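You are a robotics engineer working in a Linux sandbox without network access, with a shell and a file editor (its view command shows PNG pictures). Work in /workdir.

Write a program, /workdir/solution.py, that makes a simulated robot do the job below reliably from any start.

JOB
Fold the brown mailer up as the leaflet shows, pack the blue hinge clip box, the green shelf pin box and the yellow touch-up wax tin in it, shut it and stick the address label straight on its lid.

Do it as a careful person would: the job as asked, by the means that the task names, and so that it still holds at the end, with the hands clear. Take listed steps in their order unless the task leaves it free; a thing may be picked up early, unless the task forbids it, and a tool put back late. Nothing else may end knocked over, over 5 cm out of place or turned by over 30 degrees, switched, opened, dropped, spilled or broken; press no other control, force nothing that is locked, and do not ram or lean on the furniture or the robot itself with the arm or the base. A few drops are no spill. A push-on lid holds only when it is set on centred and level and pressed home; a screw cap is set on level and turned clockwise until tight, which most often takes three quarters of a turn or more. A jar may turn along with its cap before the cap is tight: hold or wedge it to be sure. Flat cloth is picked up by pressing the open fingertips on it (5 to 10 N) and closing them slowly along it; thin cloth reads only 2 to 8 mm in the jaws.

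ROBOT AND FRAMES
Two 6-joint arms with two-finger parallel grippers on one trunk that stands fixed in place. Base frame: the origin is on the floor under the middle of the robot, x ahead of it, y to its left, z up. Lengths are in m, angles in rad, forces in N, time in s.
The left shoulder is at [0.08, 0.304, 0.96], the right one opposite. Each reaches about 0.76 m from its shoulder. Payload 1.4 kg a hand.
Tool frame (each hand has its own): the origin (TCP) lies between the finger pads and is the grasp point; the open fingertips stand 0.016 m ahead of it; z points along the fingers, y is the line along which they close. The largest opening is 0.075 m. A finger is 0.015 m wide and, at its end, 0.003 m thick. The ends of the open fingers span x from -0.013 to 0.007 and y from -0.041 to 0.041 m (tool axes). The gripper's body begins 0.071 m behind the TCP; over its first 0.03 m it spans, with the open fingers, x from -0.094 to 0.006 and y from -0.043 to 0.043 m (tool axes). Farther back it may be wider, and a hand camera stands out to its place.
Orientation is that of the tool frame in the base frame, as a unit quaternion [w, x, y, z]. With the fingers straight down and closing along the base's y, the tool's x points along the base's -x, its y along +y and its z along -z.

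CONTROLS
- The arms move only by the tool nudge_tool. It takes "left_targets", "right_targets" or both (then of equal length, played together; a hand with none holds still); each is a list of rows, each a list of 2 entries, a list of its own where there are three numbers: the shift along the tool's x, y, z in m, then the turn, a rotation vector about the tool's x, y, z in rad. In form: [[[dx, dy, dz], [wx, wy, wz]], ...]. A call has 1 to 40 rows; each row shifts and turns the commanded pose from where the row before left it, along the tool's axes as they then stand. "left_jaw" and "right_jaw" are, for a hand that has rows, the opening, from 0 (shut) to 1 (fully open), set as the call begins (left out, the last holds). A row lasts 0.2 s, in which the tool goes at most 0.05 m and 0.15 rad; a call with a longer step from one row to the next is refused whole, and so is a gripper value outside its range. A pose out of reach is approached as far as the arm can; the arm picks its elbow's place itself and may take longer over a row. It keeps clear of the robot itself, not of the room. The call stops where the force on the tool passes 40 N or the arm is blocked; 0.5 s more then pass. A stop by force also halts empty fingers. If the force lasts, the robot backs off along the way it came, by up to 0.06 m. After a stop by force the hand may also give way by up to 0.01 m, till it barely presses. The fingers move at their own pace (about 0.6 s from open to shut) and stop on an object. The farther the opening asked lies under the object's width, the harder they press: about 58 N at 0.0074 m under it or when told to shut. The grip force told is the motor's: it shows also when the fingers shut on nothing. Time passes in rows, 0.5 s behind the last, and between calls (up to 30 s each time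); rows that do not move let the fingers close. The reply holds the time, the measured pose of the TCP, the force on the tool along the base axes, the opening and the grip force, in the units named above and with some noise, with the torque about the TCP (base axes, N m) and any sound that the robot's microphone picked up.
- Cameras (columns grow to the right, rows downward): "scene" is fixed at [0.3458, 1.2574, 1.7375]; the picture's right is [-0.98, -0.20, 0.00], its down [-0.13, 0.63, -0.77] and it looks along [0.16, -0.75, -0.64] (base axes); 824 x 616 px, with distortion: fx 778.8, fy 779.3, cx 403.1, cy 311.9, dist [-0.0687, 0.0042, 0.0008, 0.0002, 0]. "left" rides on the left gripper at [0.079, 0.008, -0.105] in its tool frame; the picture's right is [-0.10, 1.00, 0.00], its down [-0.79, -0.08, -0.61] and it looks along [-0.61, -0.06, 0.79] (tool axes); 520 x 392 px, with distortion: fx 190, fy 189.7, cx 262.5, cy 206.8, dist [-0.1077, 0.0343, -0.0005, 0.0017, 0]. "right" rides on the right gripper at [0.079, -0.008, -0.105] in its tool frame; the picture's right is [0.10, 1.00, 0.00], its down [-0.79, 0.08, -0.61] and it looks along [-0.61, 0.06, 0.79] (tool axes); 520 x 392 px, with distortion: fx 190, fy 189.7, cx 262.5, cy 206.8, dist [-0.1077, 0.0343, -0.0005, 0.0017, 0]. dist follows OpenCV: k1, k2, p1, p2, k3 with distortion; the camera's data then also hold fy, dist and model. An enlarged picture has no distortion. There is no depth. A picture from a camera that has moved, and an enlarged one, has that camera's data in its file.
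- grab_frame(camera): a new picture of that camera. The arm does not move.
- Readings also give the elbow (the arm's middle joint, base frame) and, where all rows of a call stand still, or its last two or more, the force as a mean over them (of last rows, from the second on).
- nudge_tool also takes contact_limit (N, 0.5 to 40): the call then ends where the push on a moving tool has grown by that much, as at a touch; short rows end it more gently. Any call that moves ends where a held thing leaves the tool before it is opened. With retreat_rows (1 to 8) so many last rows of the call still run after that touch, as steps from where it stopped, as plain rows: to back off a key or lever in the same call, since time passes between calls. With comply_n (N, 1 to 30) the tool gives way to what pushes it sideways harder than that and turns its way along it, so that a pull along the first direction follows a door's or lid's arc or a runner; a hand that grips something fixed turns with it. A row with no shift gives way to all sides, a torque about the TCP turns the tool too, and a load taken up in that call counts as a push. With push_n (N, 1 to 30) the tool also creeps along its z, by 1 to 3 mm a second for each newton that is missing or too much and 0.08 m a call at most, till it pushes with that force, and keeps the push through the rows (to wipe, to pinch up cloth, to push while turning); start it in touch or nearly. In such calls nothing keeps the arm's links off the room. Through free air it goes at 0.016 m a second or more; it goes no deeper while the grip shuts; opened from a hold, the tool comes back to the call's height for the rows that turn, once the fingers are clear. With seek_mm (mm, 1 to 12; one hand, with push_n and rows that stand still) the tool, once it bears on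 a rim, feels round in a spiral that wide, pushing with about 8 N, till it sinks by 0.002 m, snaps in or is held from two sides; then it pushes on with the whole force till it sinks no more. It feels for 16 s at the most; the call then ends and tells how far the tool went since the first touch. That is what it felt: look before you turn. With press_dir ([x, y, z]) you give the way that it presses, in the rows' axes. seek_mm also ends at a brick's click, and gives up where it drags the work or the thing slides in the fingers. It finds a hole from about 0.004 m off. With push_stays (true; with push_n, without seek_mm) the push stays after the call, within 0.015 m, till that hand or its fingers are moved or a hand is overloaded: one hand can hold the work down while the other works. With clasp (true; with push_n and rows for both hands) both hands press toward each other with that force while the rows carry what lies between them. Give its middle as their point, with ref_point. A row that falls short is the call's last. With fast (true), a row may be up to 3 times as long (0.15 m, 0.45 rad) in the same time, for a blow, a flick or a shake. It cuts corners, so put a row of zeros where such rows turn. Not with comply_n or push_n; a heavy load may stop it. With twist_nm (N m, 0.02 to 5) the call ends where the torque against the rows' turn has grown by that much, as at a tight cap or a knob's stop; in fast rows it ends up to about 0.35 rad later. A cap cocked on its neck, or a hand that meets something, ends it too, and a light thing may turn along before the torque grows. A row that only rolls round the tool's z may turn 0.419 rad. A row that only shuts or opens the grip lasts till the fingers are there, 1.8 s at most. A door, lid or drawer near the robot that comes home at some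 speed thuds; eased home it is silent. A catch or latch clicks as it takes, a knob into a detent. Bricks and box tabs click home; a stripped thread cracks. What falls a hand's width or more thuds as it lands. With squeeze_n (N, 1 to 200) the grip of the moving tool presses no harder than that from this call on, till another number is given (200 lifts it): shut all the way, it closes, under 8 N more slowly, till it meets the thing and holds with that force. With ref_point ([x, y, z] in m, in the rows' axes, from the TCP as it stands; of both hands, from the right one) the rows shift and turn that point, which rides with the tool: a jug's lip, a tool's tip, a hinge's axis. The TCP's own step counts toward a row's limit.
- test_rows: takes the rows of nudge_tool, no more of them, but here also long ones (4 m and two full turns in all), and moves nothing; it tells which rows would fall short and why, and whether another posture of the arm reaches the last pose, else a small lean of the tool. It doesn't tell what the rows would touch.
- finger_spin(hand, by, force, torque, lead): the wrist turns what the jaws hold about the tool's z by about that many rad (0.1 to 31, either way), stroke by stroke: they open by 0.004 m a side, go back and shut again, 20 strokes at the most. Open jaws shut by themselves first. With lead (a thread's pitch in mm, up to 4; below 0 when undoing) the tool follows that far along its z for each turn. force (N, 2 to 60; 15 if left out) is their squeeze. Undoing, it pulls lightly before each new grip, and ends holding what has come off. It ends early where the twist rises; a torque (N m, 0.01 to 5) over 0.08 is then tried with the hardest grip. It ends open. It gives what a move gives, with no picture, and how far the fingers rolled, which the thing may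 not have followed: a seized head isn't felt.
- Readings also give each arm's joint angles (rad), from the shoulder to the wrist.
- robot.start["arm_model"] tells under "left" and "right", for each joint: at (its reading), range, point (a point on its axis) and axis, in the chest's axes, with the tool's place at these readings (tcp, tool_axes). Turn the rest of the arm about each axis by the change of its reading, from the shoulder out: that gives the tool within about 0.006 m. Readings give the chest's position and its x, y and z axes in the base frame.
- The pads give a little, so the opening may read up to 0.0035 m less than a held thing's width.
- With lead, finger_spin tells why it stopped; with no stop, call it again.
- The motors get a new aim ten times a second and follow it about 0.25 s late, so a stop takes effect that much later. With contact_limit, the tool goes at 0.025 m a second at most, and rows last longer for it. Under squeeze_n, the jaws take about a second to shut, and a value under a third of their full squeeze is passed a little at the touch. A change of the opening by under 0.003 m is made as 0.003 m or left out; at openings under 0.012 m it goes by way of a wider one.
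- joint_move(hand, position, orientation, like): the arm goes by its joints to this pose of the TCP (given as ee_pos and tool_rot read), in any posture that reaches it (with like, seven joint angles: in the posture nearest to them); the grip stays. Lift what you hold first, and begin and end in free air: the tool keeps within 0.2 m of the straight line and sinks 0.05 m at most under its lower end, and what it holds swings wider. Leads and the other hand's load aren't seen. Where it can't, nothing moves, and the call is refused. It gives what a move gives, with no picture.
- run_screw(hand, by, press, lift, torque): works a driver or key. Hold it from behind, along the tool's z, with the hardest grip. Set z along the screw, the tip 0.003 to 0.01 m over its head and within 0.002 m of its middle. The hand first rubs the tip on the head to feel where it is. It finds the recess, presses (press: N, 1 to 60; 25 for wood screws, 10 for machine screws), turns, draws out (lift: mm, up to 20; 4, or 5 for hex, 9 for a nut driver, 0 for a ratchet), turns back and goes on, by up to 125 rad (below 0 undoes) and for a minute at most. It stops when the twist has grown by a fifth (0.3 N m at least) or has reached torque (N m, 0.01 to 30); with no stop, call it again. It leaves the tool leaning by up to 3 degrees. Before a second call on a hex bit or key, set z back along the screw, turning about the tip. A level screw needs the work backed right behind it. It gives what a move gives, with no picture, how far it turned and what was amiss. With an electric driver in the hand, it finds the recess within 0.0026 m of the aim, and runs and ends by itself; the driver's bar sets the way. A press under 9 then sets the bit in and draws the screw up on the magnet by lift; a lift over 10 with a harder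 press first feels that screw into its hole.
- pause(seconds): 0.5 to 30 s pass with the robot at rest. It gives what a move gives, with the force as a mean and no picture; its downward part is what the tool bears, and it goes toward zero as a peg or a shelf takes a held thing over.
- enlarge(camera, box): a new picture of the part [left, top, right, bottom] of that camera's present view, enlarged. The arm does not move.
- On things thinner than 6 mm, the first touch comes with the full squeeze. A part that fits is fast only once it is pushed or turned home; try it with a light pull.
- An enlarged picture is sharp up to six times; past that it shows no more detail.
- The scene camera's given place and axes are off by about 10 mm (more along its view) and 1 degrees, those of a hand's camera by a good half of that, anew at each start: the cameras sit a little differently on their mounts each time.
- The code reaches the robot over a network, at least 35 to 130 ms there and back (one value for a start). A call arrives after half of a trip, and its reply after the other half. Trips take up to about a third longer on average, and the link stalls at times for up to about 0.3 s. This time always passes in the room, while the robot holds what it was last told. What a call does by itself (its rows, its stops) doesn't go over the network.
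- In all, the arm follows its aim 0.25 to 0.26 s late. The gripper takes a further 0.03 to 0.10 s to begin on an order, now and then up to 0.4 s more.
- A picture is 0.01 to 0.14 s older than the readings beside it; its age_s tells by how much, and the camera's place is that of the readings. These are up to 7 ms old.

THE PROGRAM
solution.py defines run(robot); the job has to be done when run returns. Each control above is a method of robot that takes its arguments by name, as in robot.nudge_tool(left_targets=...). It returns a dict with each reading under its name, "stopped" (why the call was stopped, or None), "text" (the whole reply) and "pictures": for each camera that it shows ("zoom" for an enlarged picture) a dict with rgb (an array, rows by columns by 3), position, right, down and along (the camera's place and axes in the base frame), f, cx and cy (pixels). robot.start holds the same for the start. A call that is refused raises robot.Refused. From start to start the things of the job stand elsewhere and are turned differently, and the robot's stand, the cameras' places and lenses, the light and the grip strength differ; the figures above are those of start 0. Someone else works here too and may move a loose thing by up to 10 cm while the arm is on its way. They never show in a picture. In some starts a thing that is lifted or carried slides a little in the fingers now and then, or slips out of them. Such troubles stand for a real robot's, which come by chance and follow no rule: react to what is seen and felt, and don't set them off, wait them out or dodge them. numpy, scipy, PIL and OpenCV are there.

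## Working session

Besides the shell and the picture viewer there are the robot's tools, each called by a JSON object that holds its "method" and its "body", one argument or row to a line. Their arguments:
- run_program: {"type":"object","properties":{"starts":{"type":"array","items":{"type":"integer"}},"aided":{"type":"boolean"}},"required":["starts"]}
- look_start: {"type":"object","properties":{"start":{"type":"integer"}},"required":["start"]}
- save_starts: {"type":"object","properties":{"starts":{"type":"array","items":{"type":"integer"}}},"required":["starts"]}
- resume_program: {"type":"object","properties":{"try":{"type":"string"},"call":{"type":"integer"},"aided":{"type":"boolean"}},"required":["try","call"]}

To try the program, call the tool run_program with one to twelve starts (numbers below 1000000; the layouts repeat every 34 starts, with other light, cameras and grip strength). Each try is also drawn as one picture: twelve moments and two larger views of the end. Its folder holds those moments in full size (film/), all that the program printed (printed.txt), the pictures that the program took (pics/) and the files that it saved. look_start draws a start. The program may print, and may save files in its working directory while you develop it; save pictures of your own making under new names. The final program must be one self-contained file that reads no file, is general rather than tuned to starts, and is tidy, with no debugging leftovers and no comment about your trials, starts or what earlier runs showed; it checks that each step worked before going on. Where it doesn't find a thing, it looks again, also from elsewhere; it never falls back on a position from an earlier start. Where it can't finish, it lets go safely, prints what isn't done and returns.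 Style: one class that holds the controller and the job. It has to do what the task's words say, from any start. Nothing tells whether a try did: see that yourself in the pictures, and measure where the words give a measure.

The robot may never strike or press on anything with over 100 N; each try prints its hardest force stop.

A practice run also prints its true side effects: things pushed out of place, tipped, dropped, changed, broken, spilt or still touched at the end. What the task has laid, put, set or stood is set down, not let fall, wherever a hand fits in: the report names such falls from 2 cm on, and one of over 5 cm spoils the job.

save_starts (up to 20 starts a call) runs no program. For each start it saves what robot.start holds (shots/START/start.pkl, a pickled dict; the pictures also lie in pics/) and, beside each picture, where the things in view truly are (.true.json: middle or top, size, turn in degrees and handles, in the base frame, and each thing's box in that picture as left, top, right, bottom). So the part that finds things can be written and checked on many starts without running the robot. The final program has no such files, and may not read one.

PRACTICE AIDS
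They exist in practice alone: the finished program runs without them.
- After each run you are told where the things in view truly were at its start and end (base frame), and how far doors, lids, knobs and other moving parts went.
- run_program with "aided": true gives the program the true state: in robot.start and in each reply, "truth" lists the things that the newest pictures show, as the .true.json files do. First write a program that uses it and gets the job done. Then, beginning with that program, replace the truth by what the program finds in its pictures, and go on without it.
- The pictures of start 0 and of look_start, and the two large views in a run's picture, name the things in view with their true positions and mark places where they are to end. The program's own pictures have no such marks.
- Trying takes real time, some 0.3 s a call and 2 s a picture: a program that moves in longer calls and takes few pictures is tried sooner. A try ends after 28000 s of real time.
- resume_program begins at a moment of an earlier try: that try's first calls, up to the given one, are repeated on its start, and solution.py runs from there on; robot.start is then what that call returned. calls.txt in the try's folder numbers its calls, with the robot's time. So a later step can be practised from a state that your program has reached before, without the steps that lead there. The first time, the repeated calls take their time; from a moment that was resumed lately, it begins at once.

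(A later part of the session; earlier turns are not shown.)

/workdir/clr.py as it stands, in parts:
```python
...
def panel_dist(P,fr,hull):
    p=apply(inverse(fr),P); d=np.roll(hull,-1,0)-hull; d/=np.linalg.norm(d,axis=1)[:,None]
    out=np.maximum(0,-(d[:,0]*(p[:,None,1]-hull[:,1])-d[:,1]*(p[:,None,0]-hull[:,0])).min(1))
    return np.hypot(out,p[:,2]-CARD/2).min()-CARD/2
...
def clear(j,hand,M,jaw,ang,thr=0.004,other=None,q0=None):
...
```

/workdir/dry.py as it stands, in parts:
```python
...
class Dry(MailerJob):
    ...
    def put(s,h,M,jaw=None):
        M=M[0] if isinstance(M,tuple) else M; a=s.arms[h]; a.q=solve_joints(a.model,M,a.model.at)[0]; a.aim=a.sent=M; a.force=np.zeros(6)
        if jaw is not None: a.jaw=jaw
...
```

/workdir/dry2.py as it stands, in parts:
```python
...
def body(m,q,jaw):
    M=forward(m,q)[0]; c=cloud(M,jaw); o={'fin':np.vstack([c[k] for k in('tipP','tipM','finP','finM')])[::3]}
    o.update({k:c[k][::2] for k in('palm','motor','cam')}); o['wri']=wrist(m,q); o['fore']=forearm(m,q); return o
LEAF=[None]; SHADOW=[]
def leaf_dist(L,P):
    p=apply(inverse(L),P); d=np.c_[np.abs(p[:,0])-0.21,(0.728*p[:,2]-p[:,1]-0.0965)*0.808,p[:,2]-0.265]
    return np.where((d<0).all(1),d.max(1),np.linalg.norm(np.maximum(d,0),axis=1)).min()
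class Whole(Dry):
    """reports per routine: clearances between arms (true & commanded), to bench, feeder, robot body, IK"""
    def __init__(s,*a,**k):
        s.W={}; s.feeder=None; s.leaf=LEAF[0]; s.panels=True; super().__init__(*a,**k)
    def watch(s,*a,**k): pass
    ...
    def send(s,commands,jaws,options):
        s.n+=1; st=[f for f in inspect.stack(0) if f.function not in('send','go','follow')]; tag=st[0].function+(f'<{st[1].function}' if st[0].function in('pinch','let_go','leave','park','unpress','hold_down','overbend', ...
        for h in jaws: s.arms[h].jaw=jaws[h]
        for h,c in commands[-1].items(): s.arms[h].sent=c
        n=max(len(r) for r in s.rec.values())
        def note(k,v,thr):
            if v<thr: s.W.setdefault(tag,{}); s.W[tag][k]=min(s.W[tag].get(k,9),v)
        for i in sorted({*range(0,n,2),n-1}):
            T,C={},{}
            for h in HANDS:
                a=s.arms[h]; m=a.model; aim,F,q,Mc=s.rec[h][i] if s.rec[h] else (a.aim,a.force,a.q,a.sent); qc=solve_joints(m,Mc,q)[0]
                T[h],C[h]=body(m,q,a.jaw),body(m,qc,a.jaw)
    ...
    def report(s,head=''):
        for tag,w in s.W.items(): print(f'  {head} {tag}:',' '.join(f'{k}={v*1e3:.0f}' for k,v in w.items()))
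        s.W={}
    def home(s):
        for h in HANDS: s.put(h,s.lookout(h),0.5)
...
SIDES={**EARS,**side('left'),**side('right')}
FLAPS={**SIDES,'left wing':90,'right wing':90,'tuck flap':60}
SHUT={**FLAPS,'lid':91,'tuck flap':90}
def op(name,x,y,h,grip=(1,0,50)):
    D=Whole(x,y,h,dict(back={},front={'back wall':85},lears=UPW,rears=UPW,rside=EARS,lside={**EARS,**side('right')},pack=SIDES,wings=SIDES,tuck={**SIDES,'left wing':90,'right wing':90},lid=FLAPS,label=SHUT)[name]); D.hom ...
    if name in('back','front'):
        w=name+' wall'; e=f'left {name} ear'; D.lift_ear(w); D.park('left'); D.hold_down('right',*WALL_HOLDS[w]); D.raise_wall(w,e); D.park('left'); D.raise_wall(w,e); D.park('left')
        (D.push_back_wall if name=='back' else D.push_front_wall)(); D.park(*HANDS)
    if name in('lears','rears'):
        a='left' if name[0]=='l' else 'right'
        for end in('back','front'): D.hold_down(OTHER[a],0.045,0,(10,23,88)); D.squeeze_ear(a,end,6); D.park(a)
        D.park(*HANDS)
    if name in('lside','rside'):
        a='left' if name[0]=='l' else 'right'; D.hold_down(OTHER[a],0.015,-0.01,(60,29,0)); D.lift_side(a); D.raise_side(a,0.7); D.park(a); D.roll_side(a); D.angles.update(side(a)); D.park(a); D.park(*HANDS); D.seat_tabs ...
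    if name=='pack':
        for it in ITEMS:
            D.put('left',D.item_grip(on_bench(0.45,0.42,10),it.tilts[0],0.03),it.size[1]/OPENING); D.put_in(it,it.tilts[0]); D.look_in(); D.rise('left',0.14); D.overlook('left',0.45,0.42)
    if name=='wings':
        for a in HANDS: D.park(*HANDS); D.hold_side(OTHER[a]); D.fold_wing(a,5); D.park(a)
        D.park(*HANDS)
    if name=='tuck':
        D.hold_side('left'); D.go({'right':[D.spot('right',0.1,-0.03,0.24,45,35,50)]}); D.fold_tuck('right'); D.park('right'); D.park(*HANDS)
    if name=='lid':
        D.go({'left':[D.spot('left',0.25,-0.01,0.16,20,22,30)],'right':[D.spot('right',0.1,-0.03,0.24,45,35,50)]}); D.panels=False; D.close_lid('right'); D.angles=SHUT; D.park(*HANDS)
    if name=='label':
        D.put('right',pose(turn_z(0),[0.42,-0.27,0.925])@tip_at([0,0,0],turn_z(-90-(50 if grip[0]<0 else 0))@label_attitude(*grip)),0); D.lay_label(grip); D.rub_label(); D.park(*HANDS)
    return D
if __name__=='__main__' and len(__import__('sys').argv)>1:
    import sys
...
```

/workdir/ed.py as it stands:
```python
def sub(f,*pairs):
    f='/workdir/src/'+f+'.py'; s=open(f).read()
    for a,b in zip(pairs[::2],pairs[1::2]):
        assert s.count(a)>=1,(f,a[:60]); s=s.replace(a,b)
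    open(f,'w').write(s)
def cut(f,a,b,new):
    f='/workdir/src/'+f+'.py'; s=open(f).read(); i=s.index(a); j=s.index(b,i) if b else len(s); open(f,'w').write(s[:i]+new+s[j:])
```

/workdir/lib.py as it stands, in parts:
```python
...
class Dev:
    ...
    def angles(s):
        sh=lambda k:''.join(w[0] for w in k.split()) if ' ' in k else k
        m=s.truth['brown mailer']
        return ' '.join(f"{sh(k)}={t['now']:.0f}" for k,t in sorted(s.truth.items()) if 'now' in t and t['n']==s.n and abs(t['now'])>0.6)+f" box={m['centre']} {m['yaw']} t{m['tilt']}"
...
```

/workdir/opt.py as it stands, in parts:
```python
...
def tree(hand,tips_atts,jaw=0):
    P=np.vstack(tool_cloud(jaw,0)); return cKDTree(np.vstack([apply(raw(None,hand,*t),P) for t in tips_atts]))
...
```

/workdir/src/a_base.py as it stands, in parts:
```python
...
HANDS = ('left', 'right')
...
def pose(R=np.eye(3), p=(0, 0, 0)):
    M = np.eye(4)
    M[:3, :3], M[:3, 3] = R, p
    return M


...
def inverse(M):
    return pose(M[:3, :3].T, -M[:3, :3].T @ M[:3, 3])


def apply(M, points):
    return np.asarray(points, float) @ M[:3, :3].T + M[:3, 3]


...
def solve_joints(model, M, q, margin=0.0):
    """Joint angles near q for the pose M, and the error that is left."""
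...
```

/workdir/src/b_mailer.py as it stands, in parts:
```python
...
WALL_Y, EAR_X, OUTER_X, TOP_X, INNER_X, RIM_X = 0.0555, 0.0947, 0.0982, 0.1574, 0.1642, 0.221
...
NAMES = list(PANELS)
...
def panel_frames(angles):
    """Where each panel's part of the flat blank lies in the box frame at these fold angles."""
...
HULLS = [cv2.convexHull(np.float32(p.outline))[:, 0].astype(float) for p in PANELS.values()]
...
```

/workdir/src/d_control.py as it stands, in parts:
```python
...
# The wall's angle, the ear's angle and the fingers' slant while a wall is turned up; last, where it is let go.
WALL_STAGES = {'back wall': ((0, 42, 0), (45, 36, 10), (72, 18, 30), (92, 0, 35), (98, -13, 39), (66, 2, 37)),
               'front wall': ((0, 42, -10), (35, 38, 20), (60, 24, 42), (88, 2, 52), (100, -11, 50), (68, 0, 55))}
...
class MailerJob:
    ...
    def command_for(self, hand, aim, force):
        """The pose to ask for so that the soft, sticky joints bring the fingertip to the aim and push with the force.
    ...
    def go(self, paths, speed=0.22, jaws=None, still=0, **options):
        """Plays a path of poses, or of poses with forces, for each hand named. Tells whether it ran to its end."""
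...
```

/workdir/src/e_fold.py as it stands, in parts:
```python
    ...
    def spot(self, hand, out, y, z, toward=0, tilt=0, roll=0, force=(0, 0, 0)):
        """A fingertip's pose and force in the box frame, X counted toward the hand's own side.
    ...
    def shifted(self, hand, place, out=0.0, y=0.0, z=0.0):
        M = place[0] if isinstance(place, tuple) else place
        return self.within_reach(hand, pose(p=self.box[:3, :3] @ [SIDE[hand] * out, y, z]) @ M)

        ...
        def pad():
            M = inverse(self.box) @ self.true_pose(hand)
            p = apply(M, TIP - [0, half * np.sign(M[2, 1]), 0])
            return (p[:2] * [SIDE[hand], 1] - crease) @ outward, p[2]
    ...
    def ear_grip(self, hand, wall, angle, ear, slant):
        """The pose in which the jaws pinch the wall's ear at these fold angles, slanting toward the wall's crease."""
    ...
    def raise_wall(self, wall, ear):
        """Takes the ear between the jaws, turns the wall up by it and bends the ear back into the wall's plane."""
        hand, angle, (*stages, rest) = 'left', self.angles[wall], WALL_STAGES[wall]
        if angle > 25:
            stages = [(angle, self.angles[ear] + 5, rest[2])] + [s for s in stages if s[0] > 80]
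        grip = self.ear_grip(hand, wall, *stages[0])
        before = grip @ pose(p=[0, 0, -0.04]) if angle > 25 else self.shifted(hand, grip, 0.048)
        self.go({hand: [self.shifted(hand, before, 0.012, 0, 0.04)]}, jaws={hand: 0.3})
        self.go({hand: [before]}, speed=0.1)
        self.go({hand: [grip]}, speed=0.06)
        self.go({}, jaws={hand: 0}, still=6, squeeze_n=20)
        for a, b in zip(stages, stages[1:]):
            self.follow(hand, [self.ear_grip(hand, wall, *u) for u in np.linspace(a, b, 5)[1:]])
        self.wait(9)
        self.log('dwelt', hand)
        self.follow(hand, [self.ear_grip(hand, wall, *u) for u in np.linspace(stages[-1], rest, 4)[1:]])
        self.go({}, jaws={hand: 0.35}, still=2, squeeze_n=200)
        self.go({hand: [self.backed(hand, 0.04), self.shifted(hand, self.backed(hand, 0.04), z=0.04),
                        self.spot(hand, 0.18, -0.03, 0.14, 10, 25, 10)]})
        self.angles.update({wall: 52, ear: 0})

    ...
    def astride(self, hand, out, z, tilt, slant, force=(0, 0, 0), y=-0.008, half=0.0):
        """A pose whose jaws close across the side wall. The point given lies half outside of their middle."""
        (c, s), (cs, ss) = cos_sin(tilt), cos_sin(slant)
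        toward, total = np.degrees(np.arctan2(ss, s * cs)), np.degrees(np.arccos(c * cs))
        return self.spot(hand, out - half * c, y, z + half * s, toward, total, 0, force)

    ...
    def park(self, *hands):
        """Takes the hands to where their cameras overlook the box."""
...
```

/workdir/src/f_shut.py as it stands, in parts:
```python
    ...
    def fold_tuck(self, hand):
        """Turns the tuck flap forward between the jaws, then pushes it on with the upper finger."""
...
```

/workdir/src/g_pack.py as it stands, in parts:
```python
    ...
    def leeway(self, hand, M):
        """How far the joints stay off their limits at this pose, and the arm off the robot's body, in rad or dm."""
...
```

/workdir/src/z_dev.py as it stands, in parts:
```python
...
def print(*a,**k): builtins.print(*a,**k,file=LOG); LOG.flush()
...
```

```bash
cd /workdir; python3 - <<'E'
from ed import *
sub('d_control',"(92, 0, 35), (98, -13, 39), (66, 2, 37))","(92, 0, 37), (98, -18, 45), (66, 2, 37))")
sub('e_fold',"""            stages = [(angle, self.angles[ear] + 5, rest[2])] + [s for s in stages if s[0] > 80]
        grip = self.ear_grip(hand, wall, *stages[0])
        before = grip @ pose(p=[0, 0, -0.04]) if angle > 25 else self.shifted(hand, grip, 0.048)
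        self.go({hand: [self.shifted(hand, before, 0.012, 0, 0.04)]}, jaws={hand: 0.3})
""","""            stages = [(angle, self.angles[ear] + 5, rest[2] - 6)] + [s for s in stages if s[0] > 80]
        grip = self.ear_grip(hand, wall, *stages[0])
        before = grip @ pose(p=[0, 0, -0.033]) if angle > 25 else self.shifted(hand, grip, 0.048)
        self.go({hand: [self.shifted(hand, before, 0.012, 0, 0.04)]}, jaws={hand: 0.3})
""")
s=open('/workdir/dry2.py').read().replace('0.728*p[:,2]-p[:,1]-0.0965)*0.808','0.51*p[:,2]-p[:,1]-0.0965)*0.891')
s=s.replace("D.raise_wall(w,e); D.park('left'); D.raise_wall(w,e); D.park('left')","D.raise_wall(w,e); D.park('left'); D.angles[e]=8; D.raise_wall(w,e); D.park('left')")
s=s.replace("s.n+=1; st=[f for f in inspect.stack(0)","s.n+=1; st=[f for f in inspect.stack(0)").replace("        for h in jaws: s.arms[h].jaw=jaws[h]\n        for h,c in commands[-1]","        if VERBOSE: tag+=f':{st[0].lineno}'\n        for h in jaws: s.arms[h].jaw=jaws[h]\n        for h,c in commands[-1]").replace("LEAF=[None];","VERBOSE=False; LEAF=[None];")
open('/workdir/dry2.py','w').write(s)
E
cat > t12.py <<'E'
exec(open('dry2.py').read().split("if __name__=='__main__' and")[0])
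VERBOSE=True
for n,b in (('back',(0.415,0.05,-84)),('front',(0.415,0.05,-84)),('lears',(0.415,0.05,-84)),('rears',(0.42,0.15,-85)),('rside',(0.42,0.2,-84)),('lside',(0.44,0.05,-88)),('pack',(0.44,0.05,-88)),('wings',(0.44,0.05,-88)),('tuck',(0.44,0.05,-88)),('lid',(0.44,0.05,-88)),('label',(0.44,0.05,-88))):
    SHADOW.clear(); D=op(n,*b); print(n); D.report()
    P=apply(inverse(D.box),np.vstack([p for t,h,k,p in SHADOW if 'overlook' not in t])); P=P[P[:,2]<0.275]; e=P[:,1]-0.51*P[:,2]
    print('    shadow',' '.join(f'{x*100:.0f}:{e[m].max()*100:.0f}' for x in np.arange(-0.45,0.3,0.05) for m in [np.abs(P[:,0]-x)<0.025] if m.any()))
E
time python3 t12.py
```

```text
back
   lift_rim:1184: Lfin/Rpalm=23
   lift_rim:1188: Lfin/Rpalm=25
   raise_wall:1259: lcam-bench=9 lpalm-lw=2
   raise_wall:1256: lpalm-lw=3
   raise_wall:1257: lpalm-lw=3
   raise_wall:1262: lpalm-lw=-1
   raise_wall:1263: lpalm-lw=1
   push_back_wall:1289: lpalm-lw=-1
   overbend<push_back_wall:1270: lpalm-lw=-1
   overbend<push_back_wall:1275: lpalm-lw=-1
   overbend<push_back_wall:1278: lpalm-lw=-1
    shadow -40:14 -35:21 -30:22 -25:22 -20:20 -15:19 -10:17 -5:6 -0:8 5:5 10:1 15:-4 20:-10 25:-24
front
   lift_rim:1184: Lfin/Rfin=17 Lfin/Rpalm=13 Lpalm/Rpalm=22
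   lift_rim:1188: Lfin/Rfin=19 Lfin/Rpalm=15 Lpalm/Rpalm=24
   overbend<push_front_wall:1270: Lfin/Rpalm=13
   overbend<push_front_wall:1278: Lfin/Rpalm=12
   push_front_wall:1309: Lfin/Rpalm=17
    shadow -35:0 -30:2 -25:2 -20:1 -15:-0 -10:-2 -5:-1 -0:1 5:3 10:-1 15:-2 20:-3 25:-14
lears
   hold_down<op:1197: rpalm-tf=2
   squeeze_flap:1321: lpalm-lw=2
   squeeze_flap:1325: lpalm-lw=2
    shadow -35:12 -30:14 -25:13 -20:13 -15:10 -10:6 -5:4 -0:-1 5:0 10:-0 15:-4 20:-3 25:-10
rears
   hold_down<op:1197: lpalm-tf=2
   hold_down<op:1198: lwri-tf=-1 lwri-lid=2
   squeeze_flap:1321: rpalm-rw=2
   squeeze_flap:1325: rpalm-rw=2
   unpress<leave:1160: lwri-lid=2 lwri-tf=-1
   unpress<leave:1161: lwri-tf=-1
   leave<park:1484: lwri-tf=-0
    shadow -25:-10 -20:-4 -15:-3 -10:-0 -5:0 -0:-1 5:4 10:6 15:10 20:12 25:13
rside
   roll_side:1401: Lpalm/Rfin=20 Lpalm/Rpalm=21
   roll_side:1408: rpalm-rfe=1
   roll_side:1411: rpalm-rfe=-1
   roll_side:1414: rpalm-rfe=-1
    shadow -25:-24 -20:-10 -15:-6 -10:-1 -5:0 -0:-0 5:1 10:2 15:5 20:5 25:6
lside
   roll_side:1401: Lfin/Rpalm=18 Lpalm/Rpalm=21
   roll_side:1404: Lpalm/Rpalm=24
   roll_side:1408: lpalm-lfe=1
   roll_side:1411: lpalm-lfe=-1
   roll_side:1414: lpalm-lfe=-1
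   seat_tabs:1421: lpalm-tf=-1
   seat_tabs:1424: lwri-tf=-1
   seat_tabs:1427: lwri-tf=-1
   park<op:1491: lpalm-tf=-1
    shadow -45:-4 -40:0 -35:2 -30:4 -25:6 -20:5 -15:4 -10:2 -5:1 -0:-1 5:0 10:-1 15:-6 20:-5 25:-5
pack
    shadow -40:-0 -35:-0 -30:1 -25:-1 -20:-4 -15:-5 -10:0 -5:4 -0:4 5:1 10:-1
wings
    shadow -35:1 -30:2 -25:3 -20:3 -15:3 -10:2 -5:-1 -0:-2 5:-1 10:2 15:2 20:2 25:2
tuck
   fold_tuck:1576: Lwri/Rpalm=12 Lwri/Rfin=4 cmd:Lwri/Rfin=18
   fold_tuck:1579: Lwri/Rfin=19 Lwri/Rpalm=22
   fold_tuck:1581: Lwri/Rfin=24
   fold_tuck:1584: Lwri/Rfin=17 Lwri/Rpalm=20
   fold_tuck:1587: Lwri/Rfin=18 Lwri/Rpalm=22
    shadow -30:-13 -25:-4 -20:-5 -15:-6 -10:-4 -5:-5 -0:-3 5:-2 10:-9 15:-6 20:-5 25:-5
lid
    shadow -35:-13 -30:-5 -25:-4 -20:-5 -15:-8 -0:-3 5:-3 10:-7 15:-6 20:-5 25:-4
label
   lay_label:1908: cmd:Lpalm/Rfin=11
   lay_label:1910: cmd:Lfin/Rfin=13 cmd:Lpalm/Rfin=6
   lay_label:1912: cmd:Lfin/Rfin=13 cmd:Lpalm/Rfin=8
    shadow -30:-12 -25:-4 -20:-3 -15:-1 -10:-2 -5:5 -0:5 5:5 10:-0 15:-8 20:-5 25:-5
real	0m44.565s
user	0m45.648s
sys	0m0.120s
```

```bash
cd /workdir; cat > t12.py <<'E'
exec(open('dry2.py').read().split("if __name__=='__main__' and")[0])
import sys
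from multiprocessing import Pool
def f(a):
    Whole.panels=False; D=op(sys.argv[1],*a); w={}
    for t,x in D.W.items():
        for k,v in x.items():
            if ('IK' in k and v<-0.003) or ('BODY' in k and v<0.005) or ('lim' in k and v<0.0005) or ('/' in k and v<(0.012 if 'cmd' in k else 0.008)): w[t[:4]+':'+k]=min(w.get(k,9),v)
    return f"{a} "+' '.join(f'{k}={v*1e3:.0f}' for k,v in w.items())
A=[(x,y,h) for x in eval(sys.argv[2]) for y in eval(sys.argv[3]) for h in eval(sys.argv[4])]
with Pool(2) as p:
    for o in p.imap(f,A): print(o,flush=True)
E
sed -i 's/s.leaf=LEAF\[0\]; s.panels=True;/s.leaf=LEAF[0];/; s/^    """reports per routine.*/    panels=True/' dry2.py; time python3 t12.py back '(0.34,0.37,0.40)' '(-0.06,0.02,0.1)' '(-90,-75,-60)'
```

```text
(0.34, -0.06, -90) hold:rBODYw4=-34 hold:rBODYw3=-2 hold:rBODYpalm=-7 unpr:rBODYw3=3 unpr:rBODYw4=-28 unpr:rBODYpalm=0 leav:rBODYw4=-1 leav:rBODYcam=4 leav:rBODYpalm=-8
(0.34, -0.06, -75) hold:rBODYw4=-35 hold:rBODYpalm=-30 hold:rBODYw3=-6 unpr:rBODYw3=-3 unpr:rBODYw4=-28 unpr:rBODYpalm=-21 leav:rBODYw4=5 leav:rBODYpalm=-23
(0.34, -0.06, -60) hold:rBODYpalm=-47 hold:rBODYw3=-7 hold:rBODYw4=-29 rais:lBODYcam=4 over:lBODYcam=-18 unpr:rBODYw3=-5 unpr:rBODYw4=-21 unpr:rBODYpalm=-36 leav:rBODYpalm=-29
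(0.34, 0.02, -90) hold:rBODYw4=-40 hold:rBODYw3=-9 hold:rBODYpalm=-6 unpr:rBODYw3=-3 unpr:rBODYw4=-35 unpr:rBODYpalm=1 leav:rBODYw4=-3 leav:rBODYcam=5 leav:rBODYpalm=-8
(0.34, 0.02, -75) hold:rBODYpalm=-28 hold:rBODYw4=-42 hold:rBODYw3=-13 unpr:rBODYw3=-7 unpr:rBODYw4=-35 unpr:rBODYpalm=-20 leav:rBODYw4=3 leav:rBODYpalm=-23
(0.34, 0.02, -60) hold:rBODYpalm=-43 hold:rBODYw4=-34 hold:rBODYw3=-13 rais:lBODYcam=3 over:lBODYcam=-9 unpr:rBODYw3=-8 unpr:rBODYw4=-27 unpr:rBODYpalm=-34 leav:rBODYpalm=-29
(0.34, 0.1, -90) hold:rBODYw4=-43 hold:rBODYw3=-20 hold:rBODYpalm=-5 push:lIK=-3 unpr:rBODYw3=-11 unpr:rBODYw4=-40 unpr:rBODYpalm=2 leav:rBODYw4=-4 leav:rBODYcam=5 leav:rBODYpalm=-8
(0.34, 0.1, -75) hold:rBODYpalm=-27 hold:rBODYw4=-46 hold:rBODYw3=-23 unpr:rBODYw3=-15 unpr:rBODYw4=-41 unpr:rBODYpalm=-19 leav:rBODYw4=2 leav:rBODYpalm=-23
(0.34, 0.1, -60) hold:rBODYpalm=-41 hold:rBODYw4=-39 hold:rBODYw3=-21 rais:lBODYcam=4 over:lBODYcam=-0 unpr:rBODYw3=-13 unpr:rBODYw4=-32 unpr:rBODYpalm=-32 leav:rBODYpalm=-29
(0.37, -0.06, -90) hold:rBODYw4=-7 unpr:rBODYw4=-1
(0.37, -0.06, -75) hold:rBODYw3=1 hold:rBODYw4=-10 hold:rBODYpalm=-6 unpr:rBODYw3=5 unpr:rBODYw4=-3 unpr:rBODYpalm=5
(0.37, -0.06, -60) hold:rBODYw3=0 hold:rBODYw4=-3 hold:rBODYpalm=-23 unpr:rBODYw3=4 unpr:rBODYw4=5 unpr:rBODYpalm=-11 leav:rBODYpalm=-1
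(0.37, 0.02, -90) hold:rBODYw4=-11 hold:rBODYw3=2 unpr:rBODYw4=-6
(0.37, 0.02, -75) hold:rBODYw4=-14 hold:rBODYw3=-3 hold:rBODYpalm=-3 unpr:rBODYw3=3 unpr:rBODYw4=-8
(0.37, 0.02, -60) hold:rBODYw3=-2 hold:rBODYw4=-7 hold:rBODYpalm=-18 unpr:rBODYw3=3 unpr:rBODYw4=0 unpr:rBODYpalm=-8 leav:rBODYpalm=-1
(0.37, 0.1, -90) hold:rBODYw4=-13 hold:rBODYw3=-5 rais:lIK=-4 unpr:rBODYw3=4 unpr:rBODYw4=-10
(0.37, 0.1, -75) hold:rBODYw4=-17 hold:rBODYw3=-10 hold:rBODYpalm=-1 unpr:rBODYw3=-2 unpr:rBODYw4=-13
(0.37, 0.1, -60) hold:rBODYw3=-7 hold:rBODYw4=-10 hold:rBODYpalm=-15 unpr:rBODYw3=0 unpr:rBODYw4=-4 unpr:rBODYpalm=-5 leav:rBODYpalm=-1
(0.4, -0.06, -90) 
(0.4, -0.06, -75) 
(0.4, -0.06, -60) hold:rBODYpalm=2
(0.4, 0.02, -90) 
(0.4, 0.02, -75) 
(0.4, 0.02, -60) 
(0.4, 0.1, -90) rais:lIK=-18
(0.4, 0.1, -75) 
(0.4, 0.1, -60) 
real	1m32.544s
user	3m0.126s
sys	0m1.391s
```

```bash
cd /workdir; time python3 t12.py front '(0.40,0.42)' '(-0.08,-0.02,0.04,0.1)' '(-85,-75,-65,-55)';  python3 t12.py lears '(0.40,0.42)' '(-0.08,-0.02,0.04,0.1)' '(-85,-75,-65,-55)' | grep =
```

```text
(0.4, -0.08, -85) rais:lIK=-39
(0.4, -0.08, -75) rais:lIK=-70
(0.4, -0.08, -65) lift:lBODYcam=3 lift:cmd:Lfin/Rfin=4 lift:cmd:Lfin/Rpalm=3 rais:lBODYcam=-26 rais:lIK=-100 rais:lBODYw3=-4 rais:lBODYw4=4 push:cmd:Lfin/Rpalm=11 over:cmd:Lfin/Rpalm=8
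(0.4, -0.08, -55) lift:lBODYcam=-6 lift:cmd:Lfin/Rfin=1 lift:cmd:Lfin/Rpalm=1 rais:lBODYcam=-50 rais:lIK=-128 rais:lBODYw3=-6 rais:lBODYw4=-24 rais:lBODYpalm=-5 push:lBODYcam=-3 push:cmd:Lfin/Rpalm=6 over:cmd:Lfin/Rpalm=4 over:lBODYcam=-2
(0.4, -0.02, -85) rais:lIK=-15
(0.4, -0.02, -75) rais:lIK=-49
(0.4, -0.02, -65) lift:lBODYcam=3 lift:cmd:Lfin/Rfin=11 lift:cmd:Lfin/Rpalm=11 rais:lBODYcam=-26 rais:lIK=-82 rais:lBODYw3=-8
(0.4, -0.02, -55) lift:lBODYcam=-5 lift:cmd:Lfin/Rfin=1 lift:cmd:Lfin/Rpalm=1 rais:lBODYcam=-41 rais:lBODYw3=-10 rais:lIK=-114 rais:lBODYw4=-21 rais:lBODYpalm=-11 push:cmd:Lwri/Rfore=9 push:lBODYcam=-2 push:cmd:Lfin/Rpalm=11 over:cmd:Lfin/Rpalm=8 over:lBODYcam=-2
(0.4, 0.04, -85) 
(0.4, 0.04, -75) rais:lBODYcam=3 rais:lIK=-19
(0.4, 0.04, -65) lift:lBODYcam=2 rais:lBODYcam=-25 rais:lIK=-82 rais:lBODYw3=-11
(0.4, 0.04, -55) lift:lBODYcam=-6 lift:cmd:Lfin/Rfin=6 lift:cmd:Lfin/Rpalm=6 rais:lBODYcam=-41 rais:lIK=-92 rais:lBODYw3=-17 rais:lBODYw4=-16 push:lBODYcam=-2 over:lBODYcam=-2
(0.4, 0.1, -85) 
(0.4, 0.1, -75) rais:lBODYcam=3
(0.4, 0.1, -65) lift:lBODYcam=3 rais:lBODYcam=-28 rais:lIK=-69 rais:lBODYw3=-7
(0.4, 0.1, -55) lift:lBODYcam=-7 rais:lBODYcam=-40 rais:lIK=-179 rais:lBODYpalm=-14 rais:lBODYw3=-35 rais:lBODYw4=-21 push:lBODYcam=-2 over:lBODYcam=-2
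(0.42, -0.08, -85) rais:lIK=-36
(0.42, -0.08, -75) rais:lIK=-67
(0.42, -0.08, -65) lift:cmd:Lfin/Rfin=4 lift:cmd:Lfin/Rpalm=3 rais:lBODYcam=-8 rais:lIK=-96 rais:lBODYw3=4 push:cmd:Lfin/Rpalm=11 over:cmd:Lfin/Rpalm=8
(0.42, -0.08, -55) lift:cmd:Lfin/Rfin=0 lift:cmd:Lfin/Rpalm=0 rais:lBODYcam=-33 rais:lIK=-124 rais:lBODYw3=-2 rais:lBODYw4=-8 push:cmd:Lwri/Rfore=8 push:cmd:Lfin/Rpalm=5 over:cmd:Lfin/Rpalm=3
(0.42, -0.02, -85) rais:lIK=-13
(0.42, -0.02, -75) rais:lIK=-46
(0.42, -0.02, -65) lift:cmd:Lfin/Rfin=11 lift:cmd:Lfin/Rpalm=11 rais:lBODYcam=-8 rais:lIK=-78 rais:lBODYw3=-0
(0.42, -0.02, -55) lift:cmd:Lfin/Rfin=1 lift:cmd:Lfin/Rpalm=1 rais:lBODYcam=-32 rais:lIK=-110 rais:lBODYw3=-7 rais:lBODYw4=-5 rais:lBODYpalm=5 push:cmd:Lwri/Rfore=6 push:cmd:Lfin/Rpalm=12 over:cmd:Lfin/Rpalm=9
(0.42, 0.04, -85) 
(0.42, 0.04, -75) rais:lIK=-18
(0.42, 0.04, -65) rais:lBODYcam=-8 rais:lIK=-53 rais:lBODYw3=-3
(0.42, 0.04, -55) lift:cmd:Lfin/Rfin=4 lift:cmd:Lfin/Rpalm=5 rais:lBODYcam=-31 rais:lIK=-88 rais:lBODYw3=-11 rais:lBODYw4=-2 push:cmd:Lwri/Rfore=5
(0.42, 0.1, -85) 
(0.42, 0.1, -75) 
(0.42, 0.1, -65) rais:lBODYcam=-11 rais:lIK=-32 rais:lBODYw3=2
(0.42, 0.1, -55) rais:lBODYcam=-31 rais:lIK=-124 rais:lBODYw3=-20 rais:lBODYw4=5 push:cmd:Lwri/Rfore=11
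(0.4, -0.08, -85) sque:lIK=-6
(0.4, -0.08, -75) sque:lIK=-33
(0.4, -0.08, -65) sque:lIK=-64 park:lIK=-31
(0.4, -0.08, -55) sque:lIK=-95 sque:lBODYpalm=-2 sque:lBODYw4=-12 sque:lBODYcam=-23 park:lIK=-62
(0.4, -0.02, -75) sque:lIK=-16
(0.4, -0.02, -65) sque:lIK=-44 sque:lBODYpalm=5 park:lIK=-8
(0.4, -0.02, -55) sque:lIK=-81 sque:lBODYpalm=-10 sque:lBODYw4=-10 sque:lBODYcam=-12 park:lIK=-44
(0.4, 0.04, -65) sque:lIK=-23 sque:lBODYpalm=-7
(0.4, 0.04, -55) sque:lIK=-64 sque:lBODYpalm=1 park:lIK=-15
(0.4, 0.1, -65) sque:lBODYpalm=-15
(0.4, 0.1, -55) sque:lIK=-70 sque:lBODYpalm=-10
(0.42, -0.08, -75) sque:lIK=-30
(0.42, -0.08, -65) sque:lIK=-59 park:lIK=-27
(0.42, -0.08, -55) sque:lIK=-90 sque:lBODYw4=3 sque:lBODYcam=-16 park:lIK=-58
(0.42, -0.02, -75) sque:lIK=-13
(0.42, -0.02, -65) sque:lIK=-40 park:lIK=-5
(0.42, -0.02, -55) sque:lIK=-75 sque:lBODYw4=5 sque:lBODYcam=1 park:lIK=-39
(0.42, 0.04, -65) sque:lIK=-21
(0.42, 0.04, -55) sque:lIK=-54 park:lIK=-13
(0.42, 0.1, -65) sque:lBODYpalm=5
(0.42, 0.1, -55) sque:lIK=-32 sque:lBODYpalm=-11
real	1m38.820s
user	3m8.741s
sys	0m1.461s
```

```bash
cd /workdir; cat > t16.py <<'E'
exec(open('dry2.py').read().split("if __name__=='__main__' and")[0])
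def sweep(D,hand,fn):
    rec=[]; old=D.send
    def send(commands,jaws,options):
        for h in jaws: D.arms[h].jaw=jaws[h]
        a=D.arms[hand]
        for aim,F,q,Mc in D.rec[hand][::2]: rec.append(np.vstack(list(body(a.model,q,a.jaw).values())+list(body(a.model,solve_joints(a.model,Mc,q)[0],a.jaw).values())))
        D.rec={h:[] for h in HANDS}; return True
    D.send=send; fn(); D.send=old; return cKDTree(np.vstack(rec))
def rate(D,hand,tree,MF,jaw):
    M,F=MF; a=D.arms[hand]; D.put(hand,M,jaw); Mc=D.command_for(hand,M,np.pad(F,(0,3))); D.rec={h:[] for h in HANDS}
    B=body(a.model,a.q,jaw); C=body(a.model,solve_joints(a.model,Mc,a.q)[0],jaw)
    d=min(tree.query(P,distance_upper_bound=0.1)[0].min() for P in [*B.values(),*C.values()]); fr=panel_frames(D.angles)
    pd=min((panel_dist(apply(inverse(D.box),P),fr[n],h),k+'-'+SH(n)) for k,P in B.items() if k!='fin' for n,h in zip(NAMES,HULLS))
    return f"d{min(d,0.1)*1e3:.0f} lee{min(D.leeway(hand,M),D.leeway(hand,Mc)):.2f} {pd[1]}{pd[0]*1e3:.0f}"
if __name__=='__main__':
  for b in ((0.44,-0.02,-88),(0.44,0.1,-88),(0.44,0,-80)):
    D=Whole(*b,{**SIDES,'left wing':90,'right wing':90}); D.home(); tree=sweep(D,'right',lambda:(D.go({'right':[D.spot('right',0.1,-0.03,0.24,45,35,50)]}),D.fold_tuck('right'),D.park('right'))); F=(0,0,-13); print(b)
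    for out,tilt in ((0.045,35),(0.06,35),(0.055,45),(0.05,55)): print('  front',out,tilt,rate(D,'left',tree,D.spot('left',out,-WALL_Y-0.003,0.036,0,tilt,90,F),0))
    for y,slant in ((-0.02,38),(-0.02,50),(-0.02,58),(-0.03,50)): print('  side',y,slant,rate(D,'left',tree,D.astride('left',0.095,0.036,0,slant,F,y),0))
    for out,y,att in ((0.095,-0.02,(0,30,90)),(0.095,-0.02,(20,35,80)),(0.095,-0.03,(30,30,70))): print('  top',out,y,att,rate(D,'left',tree,D.spot('left',out,y,0.063,*att,F),0))
E
python3 t16.py
```

```text
(0.44, -0.02, -88)
  front 0.045 35 d1 lee0.97 palm-tf15
  front 0.06 35 d11 lee0.93 palm-tf15
  front 0.055 45 d22 lee0.80 palm-lw17
  front 0.05 55 d37 lee0.64 palm-lw17
  side -0.02 38 d2 lee0.31 palm-lw9
  side -0.02 50 d1 lee0.15 palm-lw21
  side -0.02 58 d8 lee0.11 palm-lfe29
  side -0.03 50 d1 lee0.07 palm-lw31
  top 0.095 -0.02 (0, 30, 90) d32 lee0.87 palm-tf-1
  top 0.095 -0.02 (20, 35, 80) d31 lee0.86 palm-tf-0
  top 0.095 -0.03 (30, 30, 70) d17 lee0.87 palm-tf-1
(0.44, 0.1, -88)
  front 0.045 35 d1 lee0.78 wri-tf11
  front 0.06 35 d11 lee0.72 palm-tf15
  front 0.055 45 d22 lee0.67 palm-lw17
  front 0.05 55 d37 lee0.51 palm-lw17
  side -0.02 38 d14 lee0.23 palm-lw9
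  side -0.02 50 d18 lee0.04 palm-lw21
  side -0.02 58 d22 lee-0.02 palm-lfe29
  side -0.03 50 d15 lee-0.05 palm-lw31
  top 0.095 -0.02 (0, 30, 90) d32 lee0.62 palm-tf-1
  top 0.095 -0.02 (20, 35, 80) d31 lee0.75 palm-tf-0
  top 0.095 -0.03 (30, 30, 70) d17 lee0.71 palm-tf-1
(0.44, 0, -80)
  front 0.045 35 d1 lee0.85 palm-tf15
  front 0.06 35 d11 lee0.81 palm-tf15
  front 0.055 45 d22 lee0.69 palm-lw17
  front 0.05 55 d37 lee0.58 palm-lw17
  side -0.02 38 d0 lee0.23 palm-lw9
  side -0.02 50 d1 lee0.08 palm-lw21
  side -0.02 58 d1 lee0.05 palm-lfe29
  side -0.03 50 d1 lee-0.01 palm-lw31
  top 0.095 -0.02 (0, 30, 90) d32 lee0.98 palm-tf-1
  top 0.095 -0.02 (20, 35, 80) d31 lee0.74 palm-tf-0
  top 0.095 -0.03 (30, 30, 70) d17 lee0.77 palm-tf-1
```

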